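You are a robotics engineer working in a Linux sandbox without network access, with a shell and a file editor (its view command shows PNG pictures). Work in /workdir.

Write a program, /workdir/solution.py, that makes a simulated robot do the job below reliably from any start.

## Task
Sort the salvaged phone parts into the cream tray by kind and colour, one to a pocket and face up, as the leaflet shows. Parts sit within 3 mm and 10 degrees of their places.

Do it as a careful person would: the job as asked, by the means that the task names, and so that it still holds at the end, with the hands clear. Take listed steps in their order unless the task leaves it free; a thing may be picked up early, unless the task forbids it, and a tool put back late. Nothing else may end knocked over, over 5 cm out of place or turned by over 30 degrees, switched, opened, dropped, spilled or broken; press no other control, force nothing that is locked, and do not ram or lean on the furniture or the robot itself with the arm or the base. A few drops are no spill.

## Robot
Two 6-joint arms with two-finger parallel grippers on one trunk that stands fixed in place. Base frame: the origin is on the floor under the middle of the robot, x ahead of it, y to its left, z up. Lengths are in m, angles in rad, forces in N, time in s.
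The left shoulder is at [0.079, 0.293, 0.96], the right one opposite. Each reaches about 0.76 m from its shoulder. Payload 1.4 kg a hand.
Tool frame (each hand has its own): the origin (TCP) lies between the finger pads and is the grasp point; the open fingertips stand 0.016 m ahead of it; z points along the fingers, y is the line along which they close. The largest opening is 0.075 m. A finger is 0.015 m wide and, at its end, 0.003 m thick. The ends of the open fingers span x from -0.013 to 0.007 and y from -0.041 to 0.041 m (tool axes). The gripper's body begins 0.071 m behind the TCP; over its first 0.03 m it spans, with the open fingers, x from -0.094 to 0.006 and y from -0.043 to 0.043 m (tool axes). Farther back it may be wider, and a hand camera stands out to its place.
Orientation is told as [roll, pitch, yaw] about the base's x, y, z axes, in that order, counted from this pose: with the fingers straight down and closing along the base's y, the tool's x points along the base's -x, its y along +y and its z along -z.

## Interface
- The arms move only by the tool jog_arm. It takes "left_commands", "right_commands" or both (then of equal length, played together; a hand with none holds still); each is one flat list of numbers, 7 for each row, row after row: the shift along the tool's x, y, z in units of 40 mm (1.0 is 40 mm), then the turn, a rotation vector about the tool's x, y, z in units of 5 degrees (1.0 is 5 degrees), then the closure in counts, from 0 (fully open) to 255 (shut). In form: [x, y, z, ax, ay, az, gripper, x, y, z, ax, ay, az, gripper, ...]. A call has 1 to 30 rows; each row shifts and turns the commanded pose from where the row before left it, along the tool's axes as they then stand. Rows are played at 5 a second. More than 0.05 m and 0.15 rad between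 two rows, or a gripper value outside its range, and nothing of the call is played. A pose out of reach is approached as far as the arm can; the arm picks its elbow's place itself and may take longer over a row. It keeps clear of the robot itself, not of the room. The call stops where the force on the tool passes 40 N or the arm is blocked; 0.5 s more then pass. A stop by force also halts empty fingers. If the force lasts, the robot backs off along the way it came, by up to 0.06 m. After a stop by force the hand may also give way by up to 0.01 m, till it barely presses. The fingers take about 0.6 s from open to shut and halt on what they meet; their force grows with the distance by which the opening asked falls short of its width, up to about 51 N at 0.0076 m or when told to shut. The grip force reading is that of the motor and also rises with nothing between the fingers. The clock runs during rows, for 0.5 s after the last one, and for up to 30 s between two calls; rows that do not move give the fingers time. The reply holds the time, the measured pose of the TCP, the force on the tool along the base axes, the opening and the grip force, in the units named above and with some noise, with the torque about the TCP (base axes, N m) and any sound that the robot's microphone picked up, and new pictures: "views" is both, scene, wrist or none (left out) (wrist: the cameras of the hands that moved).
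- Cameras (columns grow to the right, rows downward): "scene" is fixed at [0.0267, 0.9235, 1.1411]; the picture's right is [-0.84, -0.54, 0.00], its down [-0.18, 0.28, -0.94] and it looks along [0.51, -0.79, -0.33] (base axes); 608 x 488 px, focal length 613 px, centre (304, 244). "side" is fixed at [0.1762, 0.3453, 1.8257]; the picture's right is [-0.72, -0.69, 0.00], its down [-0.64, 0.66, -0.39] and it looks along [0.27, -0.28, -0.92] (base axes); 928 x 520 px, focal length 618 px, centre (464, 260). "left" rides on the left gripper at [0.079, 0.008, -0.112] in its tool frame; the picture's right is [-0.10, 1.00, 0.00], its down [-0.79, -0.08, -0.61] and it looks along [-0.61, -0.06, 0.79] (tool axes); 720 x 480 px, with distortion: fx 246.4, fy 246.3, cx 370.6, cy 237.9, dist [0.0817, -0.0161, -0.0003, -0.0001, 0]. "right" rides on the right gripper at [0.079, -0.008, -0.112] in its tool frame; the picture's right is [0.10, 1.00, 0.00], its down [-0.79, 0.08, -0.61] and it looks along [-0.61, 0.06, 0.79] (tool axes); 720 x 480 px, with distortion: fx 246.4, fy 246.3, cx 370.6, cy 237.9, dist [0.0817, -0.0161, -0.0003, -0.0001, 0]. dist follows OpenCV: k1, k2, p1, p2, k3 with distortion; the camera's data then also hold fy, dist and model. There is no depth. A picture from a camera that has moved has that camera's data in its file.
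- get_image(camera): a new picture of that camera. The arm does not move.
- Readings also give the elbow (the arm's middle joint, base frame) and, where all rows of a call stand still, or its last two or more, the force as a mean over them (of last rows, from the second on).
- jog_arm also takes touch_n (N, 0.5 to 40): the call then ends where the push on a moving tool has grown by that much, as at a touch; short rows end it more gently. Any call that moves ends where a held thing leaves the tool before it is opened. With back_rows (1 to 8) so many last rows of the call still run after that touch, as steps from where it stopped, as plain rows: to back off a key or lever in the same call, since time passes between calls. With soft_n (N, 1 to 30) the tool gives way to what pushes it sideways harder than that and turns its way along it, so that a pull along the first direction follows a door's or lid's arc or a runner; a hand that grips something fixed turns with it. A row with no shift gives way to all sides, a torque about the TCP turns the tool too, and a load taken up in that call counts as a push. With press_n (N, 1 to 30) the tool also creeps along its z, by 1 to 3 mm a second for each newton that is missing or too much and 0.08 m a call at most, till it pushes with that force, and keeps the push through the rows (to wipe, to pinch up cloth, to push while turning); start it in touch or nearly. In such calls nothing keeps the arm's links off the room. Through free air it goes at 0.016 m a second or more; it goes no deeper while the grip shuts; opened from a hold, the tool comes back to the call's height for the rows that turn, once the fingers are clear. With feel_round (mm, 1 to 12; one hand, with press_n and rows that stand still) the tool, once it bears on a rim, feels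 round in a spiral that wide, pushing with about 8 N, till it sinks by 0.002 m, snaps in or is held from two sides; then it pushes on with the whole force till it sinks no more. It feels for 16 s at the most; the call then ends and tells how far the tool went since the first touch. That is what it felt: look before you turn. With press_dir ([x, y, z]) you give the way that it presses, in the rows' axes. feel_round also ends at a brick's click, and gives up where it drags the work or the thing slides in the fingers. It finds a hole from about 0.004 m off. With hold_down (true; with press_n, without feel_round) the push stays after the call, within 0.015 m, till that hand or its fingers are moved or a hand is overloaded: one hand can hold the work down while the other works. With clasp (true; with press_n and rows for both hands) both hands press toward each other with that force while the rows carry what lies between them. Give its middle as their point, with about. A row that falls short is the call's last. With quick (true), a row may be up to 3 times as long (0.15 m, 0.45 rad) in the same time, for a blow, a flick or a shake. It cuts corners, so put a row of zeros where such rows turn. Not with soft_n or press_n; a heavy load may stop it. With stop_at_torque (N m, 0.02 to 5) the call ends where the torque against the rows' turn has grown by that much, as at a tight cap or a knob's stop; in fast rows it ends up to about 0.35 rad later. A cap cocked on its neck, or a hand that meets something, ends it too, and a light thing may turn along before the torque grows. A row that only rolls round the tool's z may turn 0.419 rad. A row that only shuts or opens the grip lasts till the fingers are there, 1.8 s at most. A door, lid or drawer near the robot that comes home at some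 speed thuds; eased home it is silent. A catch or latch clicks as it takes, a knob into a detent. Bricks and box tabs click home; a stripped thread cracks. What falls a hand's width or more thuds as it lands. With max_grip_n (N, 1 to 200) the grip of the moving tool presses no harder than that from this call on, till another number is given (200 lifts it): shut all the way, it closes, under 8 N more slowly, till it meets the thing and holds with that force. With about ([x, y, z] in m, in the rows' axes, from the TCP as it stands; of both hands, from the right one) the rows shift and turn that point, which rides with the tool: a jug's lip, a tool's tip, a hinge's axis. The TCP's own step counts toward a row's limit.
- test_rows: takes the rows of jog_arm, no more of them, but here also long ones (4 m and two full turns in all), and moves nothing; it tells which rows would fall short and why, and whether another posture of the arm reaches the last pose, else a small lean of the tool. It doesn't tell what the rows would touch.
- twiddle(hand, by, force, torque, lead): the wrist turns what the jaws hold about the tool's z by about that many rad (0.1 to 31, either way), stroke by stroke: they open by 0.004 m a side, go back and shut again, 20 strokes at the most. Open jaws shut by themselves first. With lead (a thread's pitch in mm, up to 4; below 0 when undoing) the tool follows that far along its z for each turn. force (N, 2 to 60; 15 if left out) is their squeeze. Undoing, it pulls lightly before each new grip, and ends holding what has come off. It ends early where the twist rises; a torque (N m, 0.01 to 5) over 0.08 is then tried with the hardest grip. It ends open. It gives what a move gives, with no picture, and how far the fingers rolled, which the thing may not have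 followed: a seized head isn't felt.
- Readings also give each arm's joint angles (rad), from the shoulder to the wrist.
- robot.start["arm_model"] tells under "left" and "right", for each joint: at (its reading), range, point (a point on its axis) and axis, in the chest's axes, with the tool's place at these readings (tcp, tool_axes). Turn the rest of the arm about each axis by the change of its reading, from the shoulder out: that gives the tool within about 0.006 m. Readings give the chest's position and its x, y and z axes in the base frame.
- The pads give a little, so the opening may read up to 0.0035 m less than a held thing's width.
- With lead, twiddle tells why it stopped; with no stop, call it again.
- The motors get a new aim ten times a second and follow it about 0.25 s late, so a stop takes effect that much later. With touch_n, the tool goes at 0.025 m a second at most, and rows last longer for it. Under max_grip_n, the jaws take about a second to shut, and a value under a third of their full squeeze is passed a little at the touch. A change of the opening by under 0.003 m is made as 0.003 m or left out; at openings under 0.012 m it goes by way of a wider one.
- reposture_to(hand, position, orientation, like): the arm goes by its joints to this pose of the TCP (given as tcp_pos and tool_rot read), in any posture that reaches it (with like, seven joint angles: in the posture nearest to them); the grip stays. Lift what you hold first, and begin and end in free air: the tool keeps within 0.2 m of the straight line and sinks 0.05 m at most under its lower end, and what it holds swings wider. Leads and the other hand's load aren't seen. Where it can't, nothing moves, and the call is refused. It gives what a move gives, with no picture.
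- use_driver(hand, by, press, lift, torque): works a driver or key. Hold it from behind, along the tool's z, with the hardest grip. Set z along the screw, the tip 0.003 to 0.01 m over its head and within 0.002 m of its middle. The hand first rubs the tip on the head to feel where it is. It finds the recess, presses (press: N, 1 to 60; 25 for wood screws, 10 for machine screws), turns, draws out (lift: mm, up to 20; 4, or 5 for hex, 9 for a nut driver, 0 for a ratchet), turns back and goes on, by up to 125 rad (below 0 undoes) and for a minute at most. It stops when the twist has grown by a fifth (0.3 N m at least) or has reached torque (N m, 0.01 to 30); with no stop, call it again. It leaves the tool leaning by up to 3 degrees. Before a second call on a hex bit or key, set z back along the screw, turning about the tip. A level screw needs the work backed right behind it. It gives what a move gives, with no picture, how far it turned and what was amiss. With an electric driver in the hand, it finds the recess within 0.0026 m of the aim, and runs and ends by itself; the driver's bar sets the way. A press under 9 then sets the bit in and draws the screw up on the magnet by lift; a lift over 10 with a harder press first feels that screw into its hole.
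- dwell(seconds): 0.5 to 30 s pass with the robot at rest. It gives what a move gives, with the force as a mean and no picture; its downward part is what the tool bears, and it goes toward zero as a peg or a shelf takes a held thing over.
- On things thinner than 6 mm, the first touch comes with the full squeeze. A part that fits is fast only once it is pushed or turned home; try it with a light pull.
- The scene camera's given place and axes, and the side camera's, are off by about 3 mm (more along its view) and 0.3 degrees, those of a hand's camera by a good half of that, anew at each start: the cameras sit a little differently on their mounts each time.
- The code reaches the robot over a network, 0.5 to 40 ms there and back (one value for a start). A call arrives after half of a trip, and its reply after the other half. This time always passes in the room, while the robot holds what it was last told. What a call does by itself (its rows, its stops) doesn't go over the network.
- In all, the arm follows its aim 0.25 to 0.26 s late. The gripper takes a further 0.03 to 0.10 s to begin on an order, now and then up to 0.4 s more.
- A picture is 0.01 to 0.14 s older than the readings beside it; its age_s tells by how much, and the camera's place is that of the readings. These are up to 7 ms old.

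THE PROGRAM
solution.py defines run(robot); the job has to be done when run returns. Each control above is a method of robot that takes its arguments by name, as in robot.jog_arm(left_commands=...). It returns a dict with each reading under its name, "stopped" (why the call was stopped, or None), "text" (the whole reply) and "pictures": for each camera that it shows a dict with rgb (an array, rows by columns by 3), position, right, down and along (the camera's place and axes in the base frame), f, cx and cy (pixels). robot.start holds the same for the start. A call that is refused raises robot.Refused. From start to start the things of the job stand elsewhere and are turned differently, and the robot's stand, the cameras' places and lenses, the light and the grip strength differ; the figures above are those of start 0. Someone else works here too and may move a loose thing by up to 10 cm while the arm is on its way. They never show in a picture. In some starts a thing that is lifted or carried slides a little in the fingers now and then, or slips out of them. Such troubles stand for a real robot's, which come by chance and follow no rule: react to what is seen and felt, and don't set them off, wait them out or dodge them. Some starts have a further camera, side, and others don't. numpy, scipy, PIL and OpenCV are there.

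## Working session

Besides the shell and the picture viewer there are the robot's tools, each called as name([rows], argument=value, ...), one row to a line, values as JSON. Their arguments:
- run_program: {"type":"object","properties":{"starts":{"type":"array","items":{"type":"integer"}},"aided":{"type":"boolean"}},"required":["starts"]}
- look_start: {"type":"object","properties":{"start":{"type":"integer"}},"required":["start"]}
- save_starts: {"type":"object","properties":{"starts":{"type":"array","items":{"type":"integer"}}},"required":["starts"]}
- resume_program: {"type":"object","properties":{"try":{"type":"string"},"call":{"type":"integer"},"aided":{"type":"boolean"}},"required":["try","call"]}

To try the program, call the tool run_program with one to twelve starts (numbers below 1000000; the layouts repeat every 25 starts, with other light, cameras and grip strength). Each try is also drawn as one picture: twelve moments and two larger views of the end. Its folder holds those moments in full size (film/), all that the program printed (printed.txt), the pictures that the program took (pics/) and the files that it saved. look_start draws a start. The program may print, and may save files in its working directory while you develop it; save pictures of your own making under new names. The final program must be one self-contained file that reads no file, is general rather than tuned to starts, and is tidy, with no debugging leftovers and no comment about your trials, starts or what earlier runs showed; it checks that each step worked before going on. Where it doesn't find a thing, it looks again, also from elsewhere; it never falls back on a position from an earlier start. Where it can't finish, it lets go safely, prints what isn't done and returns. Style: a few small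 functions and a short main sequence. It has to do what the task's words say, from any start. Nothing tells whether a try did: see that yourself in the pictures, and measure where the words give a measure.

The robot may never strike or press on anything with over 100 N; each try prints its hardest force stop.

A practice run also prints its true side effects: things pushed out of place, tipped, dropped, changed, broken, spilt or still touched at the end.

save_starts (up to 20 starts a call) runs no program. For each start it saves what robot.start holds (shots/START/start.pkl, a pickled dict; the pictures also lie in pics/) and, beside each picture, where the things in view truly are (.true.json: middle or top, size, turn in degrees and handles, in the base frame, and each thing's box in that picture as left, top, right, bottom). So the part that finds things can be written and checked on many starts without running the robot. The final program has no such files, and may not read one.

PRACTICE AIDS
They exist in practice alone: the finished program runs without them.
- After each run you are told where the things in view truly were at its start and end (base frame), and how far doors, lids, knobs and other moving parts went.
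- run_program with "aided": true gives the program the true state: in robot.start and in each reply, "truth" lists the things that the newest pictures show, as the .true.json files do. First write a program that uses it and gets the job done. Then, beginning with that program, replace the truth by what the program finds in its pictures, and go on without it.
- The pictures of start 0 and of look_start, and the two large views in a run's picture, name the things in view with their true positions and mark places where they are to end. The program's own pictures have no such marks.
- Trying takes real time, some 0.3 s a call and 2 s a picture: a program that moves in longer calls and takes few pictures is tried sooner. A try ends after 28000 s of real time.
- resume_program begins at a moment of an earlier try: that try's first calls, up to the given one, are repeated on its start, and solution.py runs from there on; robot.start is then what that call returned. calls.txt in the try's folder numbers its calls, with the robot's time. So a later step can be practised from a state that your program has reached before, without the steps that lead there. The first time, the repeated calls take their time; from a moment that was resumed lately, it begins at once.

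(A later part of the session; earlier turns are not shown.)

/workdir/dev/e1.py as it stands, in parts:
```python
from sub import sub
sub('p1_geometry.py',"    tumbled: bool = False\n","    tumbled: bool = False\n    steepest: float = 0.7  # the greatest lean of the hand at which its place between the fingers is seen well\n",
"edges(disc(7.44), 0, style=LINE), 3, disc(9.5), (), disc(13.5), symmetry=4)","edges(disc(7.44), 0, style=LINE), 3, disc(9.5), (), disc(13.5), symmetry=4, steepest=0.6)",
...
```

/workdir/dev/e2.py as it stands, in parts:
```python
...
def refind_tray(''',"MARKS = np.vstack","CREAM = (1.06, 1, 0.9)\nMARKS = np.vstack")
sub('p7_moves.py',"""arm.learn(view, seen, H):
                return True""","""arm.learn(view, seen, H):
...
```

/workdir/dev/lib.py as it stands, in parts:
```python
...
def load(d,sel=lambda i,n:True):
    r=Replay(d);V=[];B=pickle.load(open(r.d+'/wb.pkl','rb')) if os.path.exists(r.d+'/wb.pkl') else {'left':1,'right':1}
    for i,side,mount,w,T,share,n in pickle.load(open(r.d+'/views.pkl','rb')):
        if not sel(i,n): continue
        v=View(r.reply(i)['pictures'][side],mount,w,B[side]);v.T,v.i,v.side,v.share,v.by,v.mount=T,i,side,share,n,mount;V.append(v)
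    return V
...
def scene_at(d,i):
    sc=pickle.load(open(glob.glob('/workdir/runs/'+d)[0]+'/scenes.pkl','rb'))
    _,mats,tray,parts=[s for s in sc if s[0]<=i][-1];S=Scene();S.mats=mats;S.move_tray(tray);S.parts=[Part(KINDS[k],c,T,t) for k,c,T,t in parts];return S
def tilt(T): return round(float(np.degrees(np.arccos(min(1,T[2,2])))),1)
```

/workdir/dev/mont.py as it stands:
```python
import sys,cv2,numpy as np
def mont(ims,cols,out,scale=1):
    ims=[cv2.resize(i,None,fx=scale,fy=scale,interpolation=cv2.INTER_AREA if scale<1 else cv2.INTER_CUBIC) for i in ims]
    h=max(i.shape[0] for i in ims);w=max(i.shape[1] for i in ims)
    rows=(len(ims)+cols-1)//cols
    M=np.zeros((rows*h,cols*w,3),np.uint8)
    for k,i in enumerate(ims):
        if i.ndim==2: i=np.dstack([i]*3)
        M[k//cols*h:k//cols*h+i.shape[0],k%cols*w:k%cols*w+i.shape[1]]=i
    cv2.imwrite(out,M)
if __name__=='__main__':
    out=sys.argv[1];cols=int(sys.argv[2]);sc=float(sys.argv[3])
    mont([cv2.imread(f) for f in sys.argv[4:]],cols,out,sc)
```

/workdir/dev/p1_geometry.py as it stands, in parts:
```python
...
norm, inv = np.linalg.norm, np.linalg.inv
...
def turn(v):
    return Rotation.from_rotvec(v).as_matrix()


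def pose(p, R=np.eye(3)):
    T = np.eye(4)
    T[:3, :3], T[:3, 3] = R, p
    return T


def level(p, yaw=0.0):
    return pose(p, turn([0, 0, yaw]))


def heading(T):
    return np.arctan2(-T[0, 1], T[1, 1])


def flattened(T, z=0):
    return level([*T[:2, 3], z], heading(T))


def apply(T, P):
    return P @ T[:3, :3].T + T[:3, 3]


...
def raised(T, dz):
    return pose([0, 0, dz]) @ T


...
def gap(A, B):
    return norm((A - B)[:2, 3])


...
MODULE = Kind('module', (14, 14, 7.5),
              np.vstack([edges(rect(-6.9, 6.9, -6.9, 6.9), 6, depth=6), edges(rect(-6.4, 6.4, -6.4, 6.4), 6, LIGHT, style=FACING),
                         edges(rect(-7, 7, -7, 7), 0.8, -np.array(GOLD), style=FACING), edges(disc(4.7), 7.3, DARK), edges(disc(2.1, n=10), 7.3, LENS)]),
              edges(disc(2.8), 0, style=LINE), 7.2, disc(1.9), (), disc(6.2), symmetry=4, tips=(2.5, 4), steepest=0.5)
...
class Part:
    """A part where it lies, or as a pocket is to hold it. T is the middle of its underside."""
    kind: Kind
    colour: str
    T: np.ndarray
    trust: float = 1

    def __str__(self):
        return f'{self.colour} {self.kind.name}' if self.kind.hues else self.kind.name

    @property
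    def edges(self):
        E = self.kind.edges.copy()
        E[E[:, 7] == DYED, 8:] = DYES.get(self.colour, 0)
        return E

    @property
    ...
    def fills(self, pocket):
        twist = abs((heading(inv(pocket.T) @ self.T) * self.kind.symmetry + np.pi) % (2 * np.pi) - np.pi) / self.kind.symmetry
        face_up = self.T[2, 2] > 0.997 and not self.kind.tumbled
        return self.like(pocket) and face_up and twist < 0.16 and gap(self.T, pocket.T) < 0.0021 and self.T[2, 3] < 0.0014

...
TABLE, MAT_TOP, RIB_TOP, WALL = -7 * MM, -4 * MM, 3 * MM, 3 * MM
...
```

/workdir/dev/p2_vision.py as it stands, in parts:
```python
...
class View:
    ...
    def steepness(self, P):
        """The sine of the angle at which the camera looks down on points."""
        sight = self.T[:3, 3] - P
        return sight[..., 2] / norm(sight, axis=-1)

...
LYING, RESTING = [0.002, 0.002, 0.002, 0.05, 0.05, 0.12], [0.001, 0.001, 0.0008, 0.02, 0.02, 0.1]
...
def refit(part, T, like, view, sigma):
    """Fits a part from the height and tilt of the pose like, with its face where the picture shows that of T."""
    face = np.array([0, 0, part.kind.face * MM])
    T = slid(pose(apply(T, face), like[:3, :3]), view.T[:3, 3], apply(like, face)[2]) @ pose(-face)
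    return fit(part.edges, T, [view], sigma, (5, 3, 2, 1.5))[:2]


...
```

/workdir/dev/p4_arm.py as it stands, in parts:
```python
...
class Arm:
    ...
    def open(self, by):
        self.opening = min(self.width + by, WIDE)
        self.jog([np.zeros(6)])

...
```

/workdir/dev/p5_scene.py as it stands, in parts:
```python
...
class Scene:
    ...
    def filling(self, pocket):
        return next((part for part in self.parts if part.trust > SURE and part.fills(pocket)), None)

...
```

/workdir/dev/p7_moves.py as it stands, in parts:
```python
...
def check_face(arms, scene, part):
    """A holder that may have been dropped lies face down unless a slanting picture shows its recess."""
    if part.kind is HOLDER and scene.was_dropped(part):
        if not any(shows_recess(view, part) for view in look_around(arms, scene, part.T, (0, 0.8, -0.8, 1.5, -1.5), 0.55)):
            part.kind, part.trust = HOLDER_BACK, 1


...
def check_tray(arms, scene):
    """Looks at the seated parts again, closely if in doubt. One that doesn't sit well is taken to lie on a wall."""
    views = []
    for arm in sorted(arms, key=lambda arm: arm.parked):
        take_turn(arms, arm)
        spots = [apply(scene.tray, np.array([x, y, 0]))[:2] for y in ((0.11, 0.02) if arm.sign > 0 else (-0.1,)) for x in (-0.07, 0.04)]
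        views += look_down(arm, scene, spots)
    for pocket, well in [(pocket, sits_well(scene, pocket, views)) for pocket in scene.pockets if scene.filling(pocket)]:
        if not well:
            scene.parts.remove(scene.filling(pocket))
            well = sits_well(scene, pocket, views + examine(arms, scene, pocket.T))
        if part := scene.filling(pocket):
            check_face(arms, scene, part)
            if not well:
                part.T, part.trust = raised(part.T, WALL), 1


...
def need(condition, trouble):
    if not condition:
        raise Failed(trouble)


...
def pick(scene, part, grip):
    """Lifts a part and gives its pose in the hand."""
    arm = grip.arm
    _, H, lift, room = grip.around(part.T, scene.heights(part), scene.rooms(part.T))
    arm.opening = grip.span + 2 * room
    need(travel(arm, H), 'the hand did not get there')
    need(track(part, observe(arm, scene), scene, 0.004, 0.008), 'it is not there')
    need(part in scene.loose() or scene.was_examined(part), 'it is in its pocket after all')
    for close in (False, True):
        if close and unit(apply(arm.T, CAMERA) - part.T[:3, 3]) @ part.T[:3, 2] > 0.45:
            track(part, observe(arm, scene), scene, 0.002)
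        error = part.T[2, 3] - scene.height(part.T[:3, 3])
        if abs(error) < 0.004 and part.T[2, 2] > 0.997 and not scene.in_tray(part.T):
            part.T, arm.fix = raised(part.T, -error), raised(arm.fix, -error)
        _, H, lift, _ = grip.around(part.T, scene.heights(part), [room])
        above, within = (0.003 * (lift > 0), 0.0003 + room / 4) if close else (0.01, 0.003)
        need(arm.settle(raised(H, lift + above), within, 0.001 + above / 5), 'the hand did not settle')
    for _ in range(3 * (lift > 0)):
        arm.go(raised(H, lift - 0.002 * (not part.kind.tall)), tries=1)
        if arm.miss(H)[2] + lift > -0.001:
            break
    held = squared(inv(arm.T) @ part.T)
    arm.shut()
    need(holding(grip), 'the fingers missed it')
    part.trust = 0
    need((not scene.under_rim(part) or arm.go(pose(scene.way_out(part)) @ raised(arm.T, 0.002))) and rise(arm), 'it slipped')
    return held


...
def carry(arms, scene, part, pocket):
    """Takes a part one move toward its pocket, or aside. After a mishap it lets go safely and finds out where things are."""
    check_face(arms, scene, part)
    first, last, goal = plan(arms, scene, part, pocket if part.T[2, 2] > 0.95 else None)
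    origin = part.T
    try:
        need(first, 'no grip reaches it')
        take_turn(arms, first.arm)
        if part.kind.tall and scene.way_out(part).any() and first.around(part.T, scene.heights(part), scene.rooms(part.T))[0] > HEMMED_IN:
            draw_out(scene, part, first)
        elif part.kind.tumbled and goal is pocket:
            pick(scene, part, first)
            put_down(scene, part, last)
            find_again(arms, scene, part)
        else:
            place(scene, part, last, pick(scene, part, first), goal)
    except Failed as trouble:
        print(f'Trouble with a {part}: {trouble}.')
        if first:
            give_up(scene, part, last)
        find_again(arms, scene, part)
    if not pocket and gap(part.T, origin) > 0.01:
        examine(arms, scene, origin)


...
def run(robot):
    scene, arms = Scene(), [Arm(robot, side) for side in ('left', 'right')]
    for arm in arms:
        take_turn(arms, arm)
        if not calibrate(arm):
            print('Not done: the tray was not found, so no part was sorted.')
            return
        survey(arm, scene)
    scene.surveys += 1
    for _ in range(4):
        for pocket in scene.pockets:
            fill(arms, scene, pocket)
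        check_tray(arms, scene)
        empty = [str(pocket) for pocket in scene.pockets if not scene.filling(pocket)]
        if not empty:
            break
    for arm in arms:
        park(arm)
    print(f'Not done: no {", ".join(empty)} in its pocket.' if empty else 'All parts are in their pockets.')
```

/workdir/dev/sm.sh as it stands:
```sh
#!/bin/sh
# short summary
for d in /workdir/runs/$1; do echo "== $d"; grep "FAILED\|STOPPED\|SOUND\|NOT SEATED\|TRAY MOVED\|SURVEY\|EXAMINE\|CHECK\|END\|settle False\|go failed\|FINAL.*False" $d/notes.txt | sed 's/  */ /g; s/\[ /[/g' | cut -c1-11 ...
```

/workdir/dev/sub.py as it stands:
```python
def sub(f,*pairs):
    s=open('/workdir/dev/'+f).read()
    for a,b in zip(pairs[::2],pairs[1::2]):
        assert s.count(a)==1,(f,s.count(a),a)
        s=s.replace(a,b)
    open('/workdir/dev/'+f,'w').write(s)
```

View /workdir/dev/m1.png

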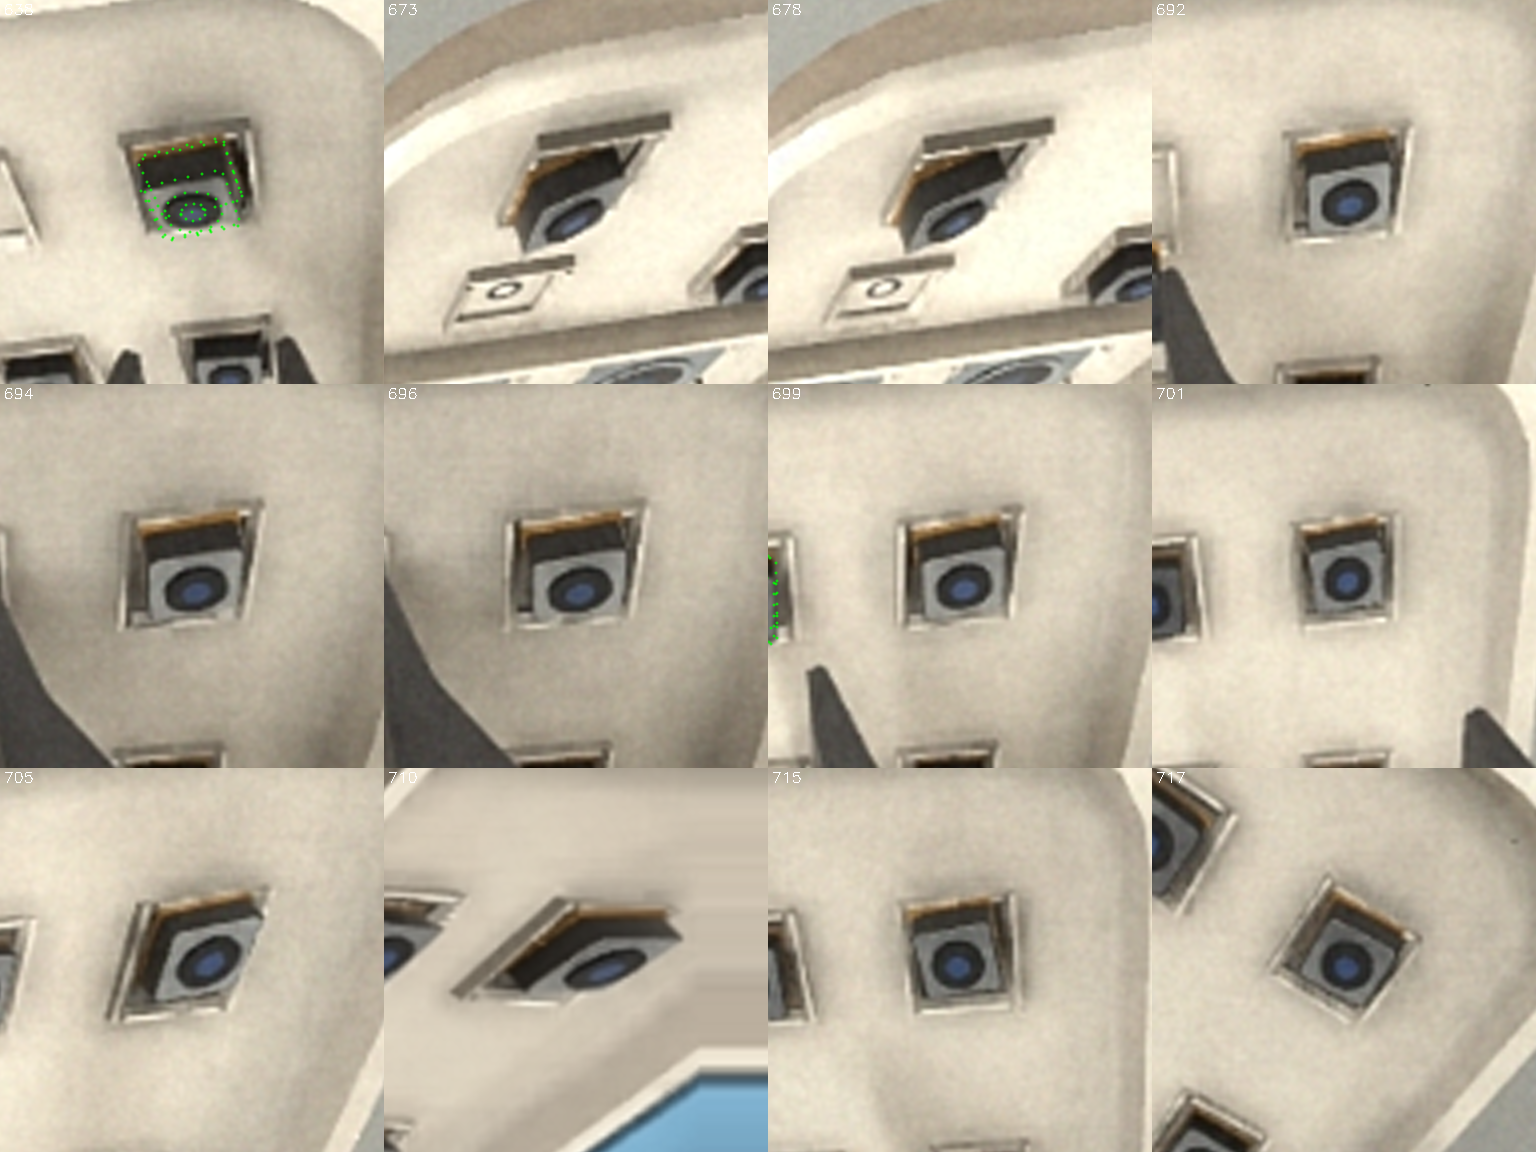

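```bash
cd /workdir/dev; cat > q44.py <<'E'
from lib import *
from multiprocessing import Pool
def one(d):
    locs,hands=pickle.load(open('../runs/'+d+'/locs.pkl','rb'));out=[]
    L={l[0]:l for l in locs if l[1]=='module'}
    for v in load(d,lambda i,n:i in L):
        _,kn_,col,T0,spread,S,s=L[v.i];sc=scene_at(d,v.i)
        k=min(sc.pockets[16:],key=lambda p:gap(p.T,T0))
        if gap(k.T,T0)>.008: continue
        part=Part(MODULE,'black',T0)
        flat=refit(part,S,flattened(S),v,RESTING)
        F=[]
        for a in range(4):
            like=level(S[:3,3]*[1,1,0]+[0,0,.0014],heading(k.T)+a*np.pi/2)@pose([0,0,0],turn([0,.22,0]))
            T,sh=refit(part,S,like,v,RESTING)
            off=apply(inv(like@inv(pose(like[:3,3]))),T[:3,3]-k.T[:3,3])
            F.append((sh,a,(turn([0,0,-heading(k.T)-a*np.pi/2])@(T[:3,3]-k.T[:3,3]))*1e3,tilt(T)))
        b=max(F,key=lambda f:f[0])
        out.append(f'{b[0]-flat[1]:+.2f} {d} {v.i} steep {v.steepness(S[:3,3]):.2f} old {s:.2f} tilt {tilt(S)} flat {flat[1]:.2f} perched {b[0]:.2f} dir {b[1]} off {b[2]} {b[3]}')
    return out
if __name__=='__main__':
    D=[d.split('/')[-1] for p in sys.argv[1:] for d in sorted(glob.glob('../runs/'+p))]
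    with Pool(2) as P: R=sum(P.map(one,D),[])
    for r in sorted(R,key=lambda r:-float(r.split()[0])): print(r)
E
python q44.py '041*' '037*' '040*' > o1.txt; wc -l o1.txt; head -90 o1.txt
```

```text
176 o1.txt
+0.29 041_start112 768 steep 0.88 old 0.81 tilt 14.7 flat 0.50 perched 0.78 dir 1 off [-3.4 -1.   1.5] 12.5
+0.26 041_start112 766 steep 0.83 old 0.82 tilt 14.9 flat 0.55 perched 0.81 dir 1 off [-3.4 -1.   1.6] 12.9
+0.26 037_start104 600 steep 0.77 old 0.74 tilt 14.4 flat 0.49 perched 0.74 dir 2 off [-3.1 -0.1  1.8] 12.8
+0.26 037_start104 602 steep 0.77 old 0.78 tilt 14.8 flat 0.53 perched 0.79 dir 2 off [-3.1 -0.1  1.7] 12.7
+0.25 037_start104 604 steep 0.72 old 0.69 tilt 15.2 flat 0.42 perched 0.67 dir 2 off [-3.3  0.   1.6] 13.0
+0.23 037_start126 583 steep 0.71 old 0.69 tilt 15.0 flat 0.45 perched 0.67 dir 2 off [-3.6  0.   1.7] 13.1
+0.22 037_start126 585 steep 0.66 old 0.66 tilt 14.8 flat 0.42 perched 0.64 dir 2 off [-3.4  0.1  1.7] 13.0
+0.21 041_start112 770 steep 0.86 old 0.62 tilt 14.3 flat 0.41 perched 0.62 dir 1 off [-3.5 -1.   1.3] 12.8
+0.20 037_start126 581 steep 0.61 old 0.68 tilt 14.8 flat 0.47 perched 0.67 dir 2 off [-3.7  0.1  1.6] 13.0
+0.17 041_start117 717 steep 0.78 old 0.59 tilt 14.7 flat 0.40 perched 0.58 dir 3 off [-3.5  0.4  1.5] 12.9
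+0.14 040_start149 158 steep 0.68 old 0.59 tilt 13.4 flat 0.46 perched 0.61 dir 0 off [-2.8  0.   1.4] 12.3
+0.13 041_start117 773 steep 0.75 old 0.62 tilt 13.9 flat 0.50 perched 0.62 dir 0 off [-3.5 -0.3  1.3] 12.5
+0.12 041_start109 638 steep 0.68 old 0.54 tilt 0.5 flat 0.54 perched 0.66 dir 0 off [-2.3  0.1  1.8] 11.4
+0.12 041_start110 897 steep 0.84 old 0.79 tilt 14.3 flat 0.66 perched 0.78 dir 0 off [-3.6 -1.3  1.4] 12.8
+0.10 041_start110 900 steep 0.81 old 0.68 tilt 13.8 flat 0.59 perched 0.69 dir 0 off [-3.3 -1.2  1.3] 12.3
+0.09 041_start117 777 steep 0.74 old 0.62 tilt 13.8 flat 0.50 perched 0.59 dir 0 off [-3.6 -0.1  1.2] 12.8
+0.09 041_start117 797 steep 0.89 old 0.60 tilt 0.6 flat 0.59 perched 0.68 dir 3 off [-2.8  0.5  1.5] 12.1
+0.09 037_start102 734 steep 0.78 old 0.59 tilt 0.6 flat 0.59 perched 0.67 dir 2 off [-0.5  1.2  1.2] 12.3
+0.07 041_start110 777 steep 0.73 old 0.61 tilt 0.2 flat 0.60 perched 0.67 dir 0 off [-2.8  0.6  1.6] 12.0
+0.07 037_start102 736 steep 0.92 old 0.73 tilt 0.1 flat 0.73 perched 0.80 dir 1 off [-2.   1.1  1.3] 12.4
+0.07 037_start105 626 steep 0.88 old 0.64 tilt 0.4 flat 0.64 perched 0.70 dir 3 off [-1.1 -1.5  1.5] 12.5
+0.07 037_start124 830 steep 0.88 old 0.63 tilt 0.2 flat 0.61 perched 0.68 dir 3 off [-2.4 -0.1  1.5] 12.0
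+0.06 041_start109 763 steep 0.81 old 0.59 tilt 0.5 flat 0.57 perched 0.63 dir 0 off [-2.2  0.1  1.6] 12.4
+0.06 041_start110 846 steep 0.77 old 0.64 tilt 0.3 flat 0.62 perched 0.67 dir 0 off [-2.9 -0.5  1.5] 12.1
+0.06 041_start117 757 steep 0.67 old 0.39 tilt 0.1 flat 0.39 perched 0.45 dir 0 off [-2.4 -1.1  1.4] 11.9
+0.06 041_start117 775 steep 0.77 old 0.63 tilt 14.1 flat 0.53 perched 0.59 dir 0 off [-3.7 -0.3  1.3] 12.6
+0.06 037_start126 560 steep 0.72 old 0.56 tilt 0.5 flat 0.54 perched 0.60 dir 0 off [-1.3 -0.   1.5] 12.3
+0.06 037_start126 562 steep 0.68 old 0.53 tilt 0.5 flat 0.52 perched 0.58 dir 0 off [-1.3 -0.2  1.6] 11.6
+0.05 041_start109 739 steep 0.85 old 0.63 tilt 0.3 flat 0.63 perched 0.68 dir 0 off [-2.2 -0.2  1.5] 12.3
+0.04 041_start117 675 steep 0.74 old 0.55 tilt 0.2 flat 0.54 perched 0.58 dir 0 off [-2.3  0.   1.4] 12.1
+0.04 041_start117 799 steep 0.87 old 0.47 tilt 0.4 flat 0.47 perched 0.50 dir 3 off [-2.9  0.6  1.5] 12.2
+0.04 037_start102 671 steep 0.84 old 0.67 tilt 0.5 flat 0.64 perched 0.68 dir 1 off [-1.8  1.1  1.5] 12.4
+0.04 037_start126 558 steep 0.78 old 0.62 tilt 0.4 flat 0.62 perched 0.66 dir 0 off [-1.1 -0.1  1.6] 12.3
+0.03 041_start109 617 steep 0.84 old 0.62 tilt 0.4 flat 0.59 perched 0.62 dir 1 off [-2.   0.6  1.4] 12.5
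+0.03 041_start109 761 steep 0.84 old 0.63 tilt 0.5 flat 0.63 perched 0.66 dir 0 off [-2.1  0.1  1.6] 12.3
+0.03 041_start115 756 steep 0.84 old 0.66 tilt 0.7 flat 0.66 perched 0.70 dir 1 off [-2.1  1.3  1.6] 12.7
+0.03 041_start117 754 steep 0.73 old 0.53 tilt 0.2 flat 0.53 perched 0.55 dir 0 off [-2.3 -0.2  1.3] 12.0
+0.03 037_start102 738 steep 0.95 old 0.58 tilt 1.1 flat 0.57 perched 0.60 dir 2 off [-0.9  0.2  1.1] 12.7
+0.03 037_start103 779 steep 0.89 old 0.70 tilt 0.3 flat 0.69 perched 0.72 dir 1 off [-0.7  1.3  1.5] 12.2
+0.03 037_start104 691 steep 0.93 old 0.70 tilt 0.3 flat 0.70 perched 0.73 dir 1 off [ 4.6 -0.9  1.5] 12.7
+0.02 041_start110 849 steep 0.73 old 0.58 tilt 0.3 flat 0.58 perched 0.60 dir 0 off [-3.   0.2  1.6] 12.1
+0.02 041_start110 866 steep 0.79 old 0.62 tilt 0.1 flat 0.62 perched 0.64 dir 0 off [-3.3 -1.6  1.5] 12.2
+0.02 037_start104 689 steep 0.85 old 0.62 tilt 0.7 flat 0.62 perched 0.64 dir 1 off [ 4.3 -0.4  1.6] 12.7
+0.02 037_start104 693 steep 1.00 old 0.87 tilt 16.2 flat 0.78 perched 0.81 dir 3 off [-8.9  1.6  1.5] 13.1
+0.02 037_start106 745 steep 0.84 old 0.57 tilt 0.3 flat 0.56 perched 0.58 dir 2 off [-1.2  0.7  1.3] 12.4
+0.02 040_start149 160 steep 0.76 old 0.66 tilt 0.4 flat 0.65 perched 0.67 dir 0 off [-3.   0.2  1.4] 12.3
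+0.01 041_start112 660 steep 0.99 old 0.68 tilt 0.1 flat 0.67 perched 0.68 dir 2 off [-2.1 -0.3  1.3] 12.8
+0.01 041_start112 790 steep 0.96 old 0.61 tilt 0.2 flat 0.60 perched 0.62 dir 1 off [-2.2 -0.3  1.2] 12.9
+0.01 037_start105 584 steep 0.72 old 0.52 tilt 0.1 flat 0.49 perched 0.50 dir 1 off [-1.6  0.3  1.2] 12.3
+0.01 037_start106 751 steep 0.88 old 0.75 tilt 0.5 flat 0.74 perched 0.74 dir 3 off [-0.7 -0.1  1.4] 12.7
+0.01 037_start124 832 steep 0.86 old 0.57 tilt 0.2 flat 0.56 perched 0.58 dir 1 off [-2.4 -0.4  1.2] 12.3
+0.00 041_start107 650 steep 0.83 old 0.74 tilt 0.2 flat 0.72 perched 0.72 dir 1 off [-1.4 -0.1  1.4] 12.3
-0.00 041_start109 721 steep 0.83 old 0.73 tilt 0.1 flat 0.72 perched 0.72 dir 3 off [-1.  -1.   1.5] 12.4
-0.00 041_start111 694 steep 0.84 old 0.60 tilt 0.3 flat 0.58 perched 0.58 dir 1 off [-1.8  0.6  1.4] 12.5
-0.00 037_start100 648 steep 0.79 old 0.64 tilt 0.4 flat 0.63 perched 0.63 dir 2 off [-0.4  0.2  1.2] 11.9
+0.00 037_start100 690 steep 0.88 old 0.56 tilt 0.3 flat 0.56 perched 0.56 dir 1 off [-1.7 -0.3  1.5] 12.7
+0.00 037_start102 581 steep 0.84 old 0.67 tilt 0.1 flat 0.67 perched 0.67 dir 1 off [-1.5  0.9  1.3] 12.4
-0.00 037_start102 616 steep 0.84 old 0.69 tilt 0.6 flat 0.67 perched 0.67 dir 1 off [-1.7  1.   1.4] 12.5
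+0.00 037_start102 745 steep 0.62 old 0.62 tilt 0.2 flat 0.62 perched 0.63 dir 3 off [ 0.3 -1.4  1.4] 12.5
-0.00 037_start104 581 steep 0.83 old 0.69 tilt 0.3 flat 0.69 perched 0.69 dir 1 off [-1.   1.1  1.5] 12.3
-0.00 040_start104 279 steep 0.85 old 0.73 tilt 0.6 flat 0.73 perched 0.73 dir 1 off [-0.5  1.3  1.5] 12.3
-0.00 040_start104 363 steep 0.84 old 0.67 tilt 0.4 flat 0.66 perched 0.66 dir 1 off [-1.   1.1  1.5] 12.3
-0.01 041_start107 614 steep 0.78 old 0.62 tilt 0.4 flat 0.61 perched 0.60 dir 1 off [-2.4  0.2  1.5] 12.5
-0.01 041_start109 723 steep 0.80 old 0.63 tilt 0.5 flat 0.62 perched 0.61 dir 0 off [-2.4 -0.4  1.5] 12.2
-0.01 041_start110 919 steep 0.85 old 0.73 tilt 0.1 flat 0.73 perched 0.73 dir 3 off [-1.8 -1.4  1.6] 12.5
-0.01 041_start112 699 steep 0.89 old 0.77 tilt 0.4 flat 0.76 perched 0.75 dir 1 off [-2.3 -0.4  1.5] 12.4
-0.01 041_start115 722 steep 0.84 old 0.68 tilt 0.3 flat 0.64 perched 0.64 dir 3 off [-2.3 -0.4  1.3] 12.0
-0.01 037_start106 747 steep 0.92 old 0.74 tilt 0.6 flat 0.74 perched 0.73 dir 1 off [-2.1  0.1  1.4] 12.8
-0.01 040_start104 107 steep 0.90 old 0.62 tilt 0.4 flat 0.61 perched 0.60 dir 2 off [-0.7 -0.1  1.3] 12.4
-0.02 041_start109 781 steep 0.85 old 0.69 tilt 0.1 flat 0.69 perched 0.67 dir 1 off [-1.4  1.3  1.5] 12.4
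-0.02 041_start111 759 steep 0.83 old 0.64 tilt 0.4 flat 0.64 perched 0.62 dir 1 off [-1.9  0.7  1.3] 12.4
-0.02 041_start113 654 steep 0.79 old 0.56 tilt 0.3 flat 0.55 perched 0.53 dir 1 off [-1.4  0.5  1.2] 12.3
-0.02 037_start100 670 steep 0.78 old 0.67 tilt 0.6 flat 0.65 perched 0.63 dir 1 off [-1.8  0.5  1.3] 12.3
-0.02 037_start100 694 steep 0.85 old 0.66 tilt 0.2 flat 0.64 perched 0.62 dir 1 off [-1.8 -0.2  1.5] 12.3
-0.02 037_start105 622 steep 0.93 old 0.71 tilt 0.3 flat 0.71 perched 0.69 dir 2 off [-0.5  0.3  1.4] 12.5
-0.02 037_start106 707 steep 0.83 old 0.70 tilt 0.4 flat 0.71 perched 0.69 dir 1 off [-2.7 -0.3  1.3] 12.2
-0.02 037_start126 698 steep 0.88 old 0.76 tilt 0.3 flat 0.76 perched 0.74 dir 1 off [-1.7 -0.7  1.3] 12.6
-0.02 040_start104 285 steep 0.89 old 0.71 tilt 0.2 flat 0.71 perched 0.68 dir 1 off [-0.5  1.2  1.6] 12.6
-0.02 040_start124 234 steep 0.78 old 0.70 tilt 0.4 flat 0.69 perched 0.68 dir 1 off [-2.3  1.1  1.5] 12.3
-0.03 041_start107 559 steep 0.84 old 0.62 tilt 0.2 flat 0.62 perched 0.59 dir 3 off [-1.2 -1.   1.4] 12.7
-0.03 041_start108 720 steep 0.84 old 0.70 tilt 0.2 flat 0.69 perched 0.66 dir 3 off [-2.  -1.1  1.5] 12.3
-0.03 041_start111 738 steep 0.89 old 0.77 tilt 0.2 flat 0.76 perched 0.73 dir 1 off [-1.6 -0.1  1.6] 12.3
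-0.03 041_start113 676 steep 0.92 old 0.58 tilt 0.4 flat 0.58 perched 0.55 dir 2 off [-1.  -0.1  1.3] 12.4
-0.03 041_start117 815 steep 0.89 old 0.65 tilt 0.2 flat 0.65 perched 0.62 dir 2 off [-1.9 -0.4  1.3] 11.7
-0.03 041_start118 623 steep 0.67 old 0.55 tilt 0.4 flat 0.55 perched 0.52 dir 0 off [-2.2 -2.2  1.4] 12.8
-0.03 037_start100 692 steep 0.90 old 0.50 tilt 0.6 flat 0.49 perched 0.45 dir 1 off [-1.5  1.5  1.4] 12.7
-0.03 037_start105 565 steep 0.79 old 0.71 tilt 0.4 flat 0.71 perched 0.68 dir 2 off [-1.9 -0.3  1.2] 12.0
-0.03 037_start106 689 steep 0.77 old 0.64 tilt 0.1 flat 0.64 perched 0.61 dir 1 off [-1.2  1.   1.4] 12.3
-0.03 037_start106 749 steep 0.92 old 0.65 tilt 0.8 flat 0.65 perched 0.62 dir 2 off [-1.2 -0.5  1.2] 12.3
-0.03 037_start126 700 steep 0.90 old 0.68 tilt 0.5 flat 0.68 perched 0.65 dir 1 off [-1.5 -0.4  1.2] 12.3
```

```bash
cd /workdir/dev; python - <<'E'
from sub import sub
sub('p1_geometry.py','''    trust: float = 1

''','''    trust: float = 1
    perched: bool = False  # on a wall of its pocket, which a single picture may not show

''','''        face_up = self.T[2, 2] > 0.997 and not self.kind.tumbled
''','''        face_up = self.T[2, 2] > 0.997 and not self.kind.tumbled and not self.perched
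''')
sub('p7_moves.py','''    """Looks at the seated parts again, closely if in doubt. One that doesn't sit well is taken to lie on a wall."""
''','''    """Looks at the seated parts again, closely if in doubt, and marks those that don't sit well."""
''','''        if part := scene.filling(pocket):
            check_face(arms, scene, part)
            if not well:
                part.T, part.trust = raised(part.T, WALL), 1
''','''        for part in [part for part in scene.parts if part.like(pocket) and gap(part.T, pocket.T) < 0.008]:
            part.perched = not well
            check_face(arms, scene, part)
''','''    part.trust = 0
    need((not''','''    part.trust, part.perched = 0, False
    need((not''','''pocket if part.T[2, 2] > 0.95 else None)''','''pocket if part.T[2, 2] > 0.95 and not part.perched else None)''',
'''    for _ in range(4):
        for pocket in scene.pockets:''','''    for _ in range(5):
        for pocket in scene.pockets:''')
E
./sm.sh '041*' 60 | grep -v "SURVEY\|CHECK\|END"
```

```text
== /workdir/runs/041_start107
== /workdir/runs/041_start108
== /workdir/runs/041_start109
522 LIES bezel [0.2 -3. 1.2 -11. 120.3 2955.7] NOT SEATED
590 FAILED the fingers missed it
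592 EXAMINE [107.1 358.3 0. ]
641 FAILED it is not there
641 EXAMINE [99.4 355.4 -4. ]
649 FAILED it is not there
649 EXAMINE [100.2 354.8 -4. ]
713 EXAMINE [-68.5 135.5 0. ]
720 FINAL module module [-2.9 -0.4 1.7 2.7 248. 158.4] 0.59 False
753 EXAMINE [-68.5 135.5 0. ]
760 FINAL module module [-0.2 -0.1 3. -0.1 2.1 -128.1] 1 False
== /workdir/runs/041_start110
288 STOPPED stopped in row 15 (right hand): the held thing left the tool; the commanded pose is now the measur
288 go failed False [-27.1 26.1 2. 2.4 -0.3 5.6]
288 FAILED it did not get there
295 EXAMINE [-153.2 -9.9 -7. ]
315 FAILED the fingers missed it
317 EXAMINE [-5.6 -44.8 0. ]
320 TRAY MOVED [-0.6 -7. 0. 0. 0. 0.9]
466 FAILED the fingers missed it
468 EXAMINE [-144.5 349.1 0. ]
486 STOPPED stopped in row 15 (left hand): the held thing left the tool; the commanded pose is now the measure
486 go failed False [49.3 123. 0.1 -12.3 -1.8 81.7]
486 FAILED it did not get there
488 EXAMINE [-109.7 109. 0. ]
570 FAILED it is not there
570 EXAMINE [-156.8 -10.9 -6.3]
838 EXAMINE [-69.3 128.4 0. ]
845 FINAL module module [-0.9 -0.4 2.9 2.3 8.4 113. ] 1 False
889 EXAMINE [-69.3 128.4 0. ]
896 FINAL module module [-3.1 -3.4 2.2 -263.1 116.3 -124.2] 0.6 False
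== /workdir/runs/041_start111
80 STOPPED stopped in row 11 (left hand): the held thing left the tool; the commanded pose is now the measured
80 go failed False [-145.7 -106.1 5.7 -14.5 29.9 482. ]
80 FAILED it did not get there
87 EXAMINE [-150.7 -8.5 -7. ]
139 settle False 16 [2.7 -0.5 1.6 5.8 125.2 -8. ]
139 FAILED the hand did not settle
139 EXAMINE [21.6 -354. 3. ]
430 LIES yellow holder [-0.5 -0.3 1.5 -9. -12.9 -0.8] NOT SEATED
432 FAILED it is in its pocket after all
485 STOPPED stopped in row 4 (right hand): the held thing left the tool; the commanded pose is now the measure
485 go failed False [-70.4 97.5 5.1 2.7 45.7 1322.3]
485 FAILED it did not get there
491 EXAMINE [-155.7 -82.6 -7. ]
595 EXAMINE [-190.4 -273.5 3. ]
641 settle False 16 [0.2 -1.8 2.7 4.4 -5.6 -2.3]
641 FAILED the hand did not settle
641 EXAMINE [-162.7 -367.7 7.6]
== /workdir/runs/041_start112
248 STOPPED stopped in row 28 (left hand): the held thing left the tool; the commanded pose is now the measure
248 go failed False [26.3 118.1 2.9 10.3 39.8 -22.6]
248 FAILED it did not get there
250 EXAMINE [68.2 17.4 0. ]
337 STOPPED stopped in row 10 (left hand): the held thing left the tool; the commanded pose is now the measure
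337 go failed False [-96. 77.6 6.4 2.1 45.7 -1062.7]
337 FAILED it did not get there
339 EXAMINE [-106.5 -46.6 0. ]
388 EXAMINE [-154.4 -149.1 -7. ]
661 LIES module [0.6 0.2 -0. 0.1 -3.4 -2845.1] NOT SEATED
663 FAILED it is in its pocket after all
767 LIES module [1.1 -3.5 1.7 -207.9 -200.8 -1582.2] NOT SEATED
== /workdir/runs/041_start113
277 LIES black board [-3. -0.7 1.8 -25.7 111.7 -126. ] NOT SEATED
571 LIES bezel [-0.7 3.5 1.6 -0.6 148.7 -3130.8] NOT SEATED
== /workdir/runs/041_start114
62 TRAY MOVED [-4.5 7.8 0. 0. 0. -3.6]
62 TRAY MOVED [-3.7 6.2 0. 0. 0. -2.2]
69 TRAY MOVED [-3.4 5.3 0. 0. 0. -3.1]
72 TRAY MOVED [-3.1 -2.4 0. 0. 0. 2.2]
150 FAILED it is not there
150 EXAMINE [-156.2 -10.9 -6.8]
358 FAILED the fingers missed it
360 EXAMINE [-25.1 -341.2 0. ]
382 TRAY MOVED [-4.3 -0.4 0. 0. 0. -0.8]
387 TRAY MOVED [-4.5 0.2 0. 0. 0. -0. ]
484 TRAY MOVED [-2.2 0.7 0. 0. 0. 2.4]
486 TRAY MOVED [-3. 0.8 0. 0. 0. 2.9]
655 settle False 16 [-0.8 -0.2 0.4 -0. 18.1 -7.4]
662 FAILED it is not there
662 EXAMINE [-34.7 -356.9 -0.3]
671 FAILED it is not there
671 EXAMINE [-42.9 -361.7 -3.9]
680 FAILED it is not there
680 EXAMINE [-43.2 -361.7 -4.1]
697 TRAY MOVED [-2.7 1.4 0. 0. 0. 1.4]
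702 TRAY MOVED [-1.8 1.1 0. 0. 0. 1.2]
712 TRAY MOVED [-7.1 3.4 0. 0. 0. 9.1]
715 EXAMINE [-155. -118.8 -7. ]
717 TRAY MOVED [-1. -1.3 0. 0. 0. 0.7]
735 TRAY MOVED [-2.4 0.5 0. 0. 0. 6.1]
738 TRAY MOVED [-1.6 -0.1 0. 0. 0. 5.6]
745 TRAY MOVED [-0.9 -1.3 0. 0. 0. 4. ]
== /workdir/runs/041_start115
348 STOPPED stopped in row 5 (left hand): the held thing left the tool; the commanded pose is now the measured
348 go failed False [-86.9 17.6 8.3 9.9 21.7 -1246.7]
348 FAILED it did not get there
350 EXAMINE [-132.1 -47.3 0. ]
388 STOPPED stopped in row 6 (left hand): the held thing left the tool; the commanded pose is now the measured
388 go failed False [3.2 -1.3 3.5 -5.2 -15. -1. ]
388 FAILED it slipped
390 EXAMINE [-157.2 60.4 0. ]
474 settle False 16 [3.9 -0.2 3. 1.5 83.2 -8.3]
474 FAILED the hand did not settle
474 EXAMINE [76.3 -294.1 3. ]
588 LIES bezel [-3.4 -0. 0.7 1.1 109.8 7.5] NOT SEATED
== /workdir/runs/041_start116
74 FAILED the fingers missed it
76 EXAMINE [-146.1 4.8 0. ]
134 FAILED it is not where it was put
134 EXAMINE [-154.5 -9.7 -7. ]
326 TRAY MOVED [6.4 -6.1 0. 0. 0. -2.1]
342 TRAY MOVED [1.6 0.5 0. 0. 0. 1.9]
371 FAILED it is not there
371 EXAMINE [-155.2 -7.3 -5.6]
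448 LIES purple holder [3.6 -0.3 1.2 -11.7 -214.3 74.2] NOT SEATED
457 FAILED the fingers missed it
459 EXAMINE [-69.4 -65.3 0. ]
464 TRAY MOVED [-3.9 0.2 0. 0. 0. 1.5]
466 TRAY MOVED [8.2 -3.2 0. 0. 0. 0.5]
468 TRAY MOVED [0.2 0.5 0. 0. 0. -3.3]
478 FAILED the fingers missed it
480 EXAMINE [-82.5 -67.8 0. ]
486 TRAY MOVED [-4.3 0.3 0. 0. 0. 1.3]
488 TRAY MOVED [8.2 -3.3 0. 0. 0. -0.4]
492 TRAY MOVED [1.5 -0.6 0. 0. 0. -4.5]
513 TRAY MOVED [-5.8 -1.1 0. 0. 0. -0.3]
515 TRAY MOVED [-6.5 0. 0. 0. 0. 0.9]
522 TRAY MOVED [2.4 0.2 0. 0. 0. -1. ]
614 TRAY MOVED [-8.1 -6.3 0. 0. 0. 1.7]
616 TRAY MOVED [-7. -7. 0. 0. 0. -0.]
619 TRAY MOVED [-7.6 -7. 0. 0. 0. -2.3]
624 TRAY MOVED [-7.9 -7.1 0. 0. 0. -1. ]
627 TRAY MOVED [-7.5 -7.3 0. 0. 0. 0.3]
639 TRAY MOVED [1.3 0.2 0. 0. 0. -2.3]
== /workdir/runs/041_start117
137 STOPPED stopped in row 8 (right hand): the held thing left the tool; the commanded pose is now the measure
137 go failed False [-174.4 1. 9.3 -15.9 57. 1206. ]
137 FAILED it did not get there
144 EXAMINE [-154.9 23.1 -7. ]
488 STOPPED stopped in row 12 (right hand): the held thing left the tool; the commanded pose is now the measur
488 go failed False [-12.6 17.7 0.7 -1.1 8.1 250.7]
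488 FAILED it did not get there
490 EXAMINE [-96. -106.6 0. ]
509 STOPPED stopped in row 4 (right hand): the held thing left the tool; the commanded pose is now the measure
509 settle False 1 [-1.9 -1.1 -1.6 -7.6 -2.3 1.4]
509 FAILED it slipped
511 EXAMINE [-78.5 -125.4 0. ]
718 LIES module [0.4 3.7 1.5 -6.9 -396.4 3064.6] NOT SEATED
721 FAILED it is in its pocket after all
739 EXAMINE [-17.4 97.3 0. ]
747 EXAMINE [-68.5 97.3 0. ]
753 FINAL module module [-0.5 -0.5 3.3 -3.3 7.8 -86.7] 1 False
753 FINAL module module [1.4 3.4 2. 99.3 -281.5 1495.4] 0.62 False
774 LIES module [-3.7 -0.3 1.3 -3.1 242.2 29.7] NOT SEATED
== /workdir/runs/041_start118
290 EXAMINE [152.8 -305.5 3. ]
586 go failed True [0.4 2.7 0.7 6.8 -2.1 -1575.2]
587 settle False 1 [10.8 -28. 12.4 -248. 74.6 -472.4]
587 FAILED the hand did not settle
587 EXAMINE [-160.2 -287.4 -2. ]
```

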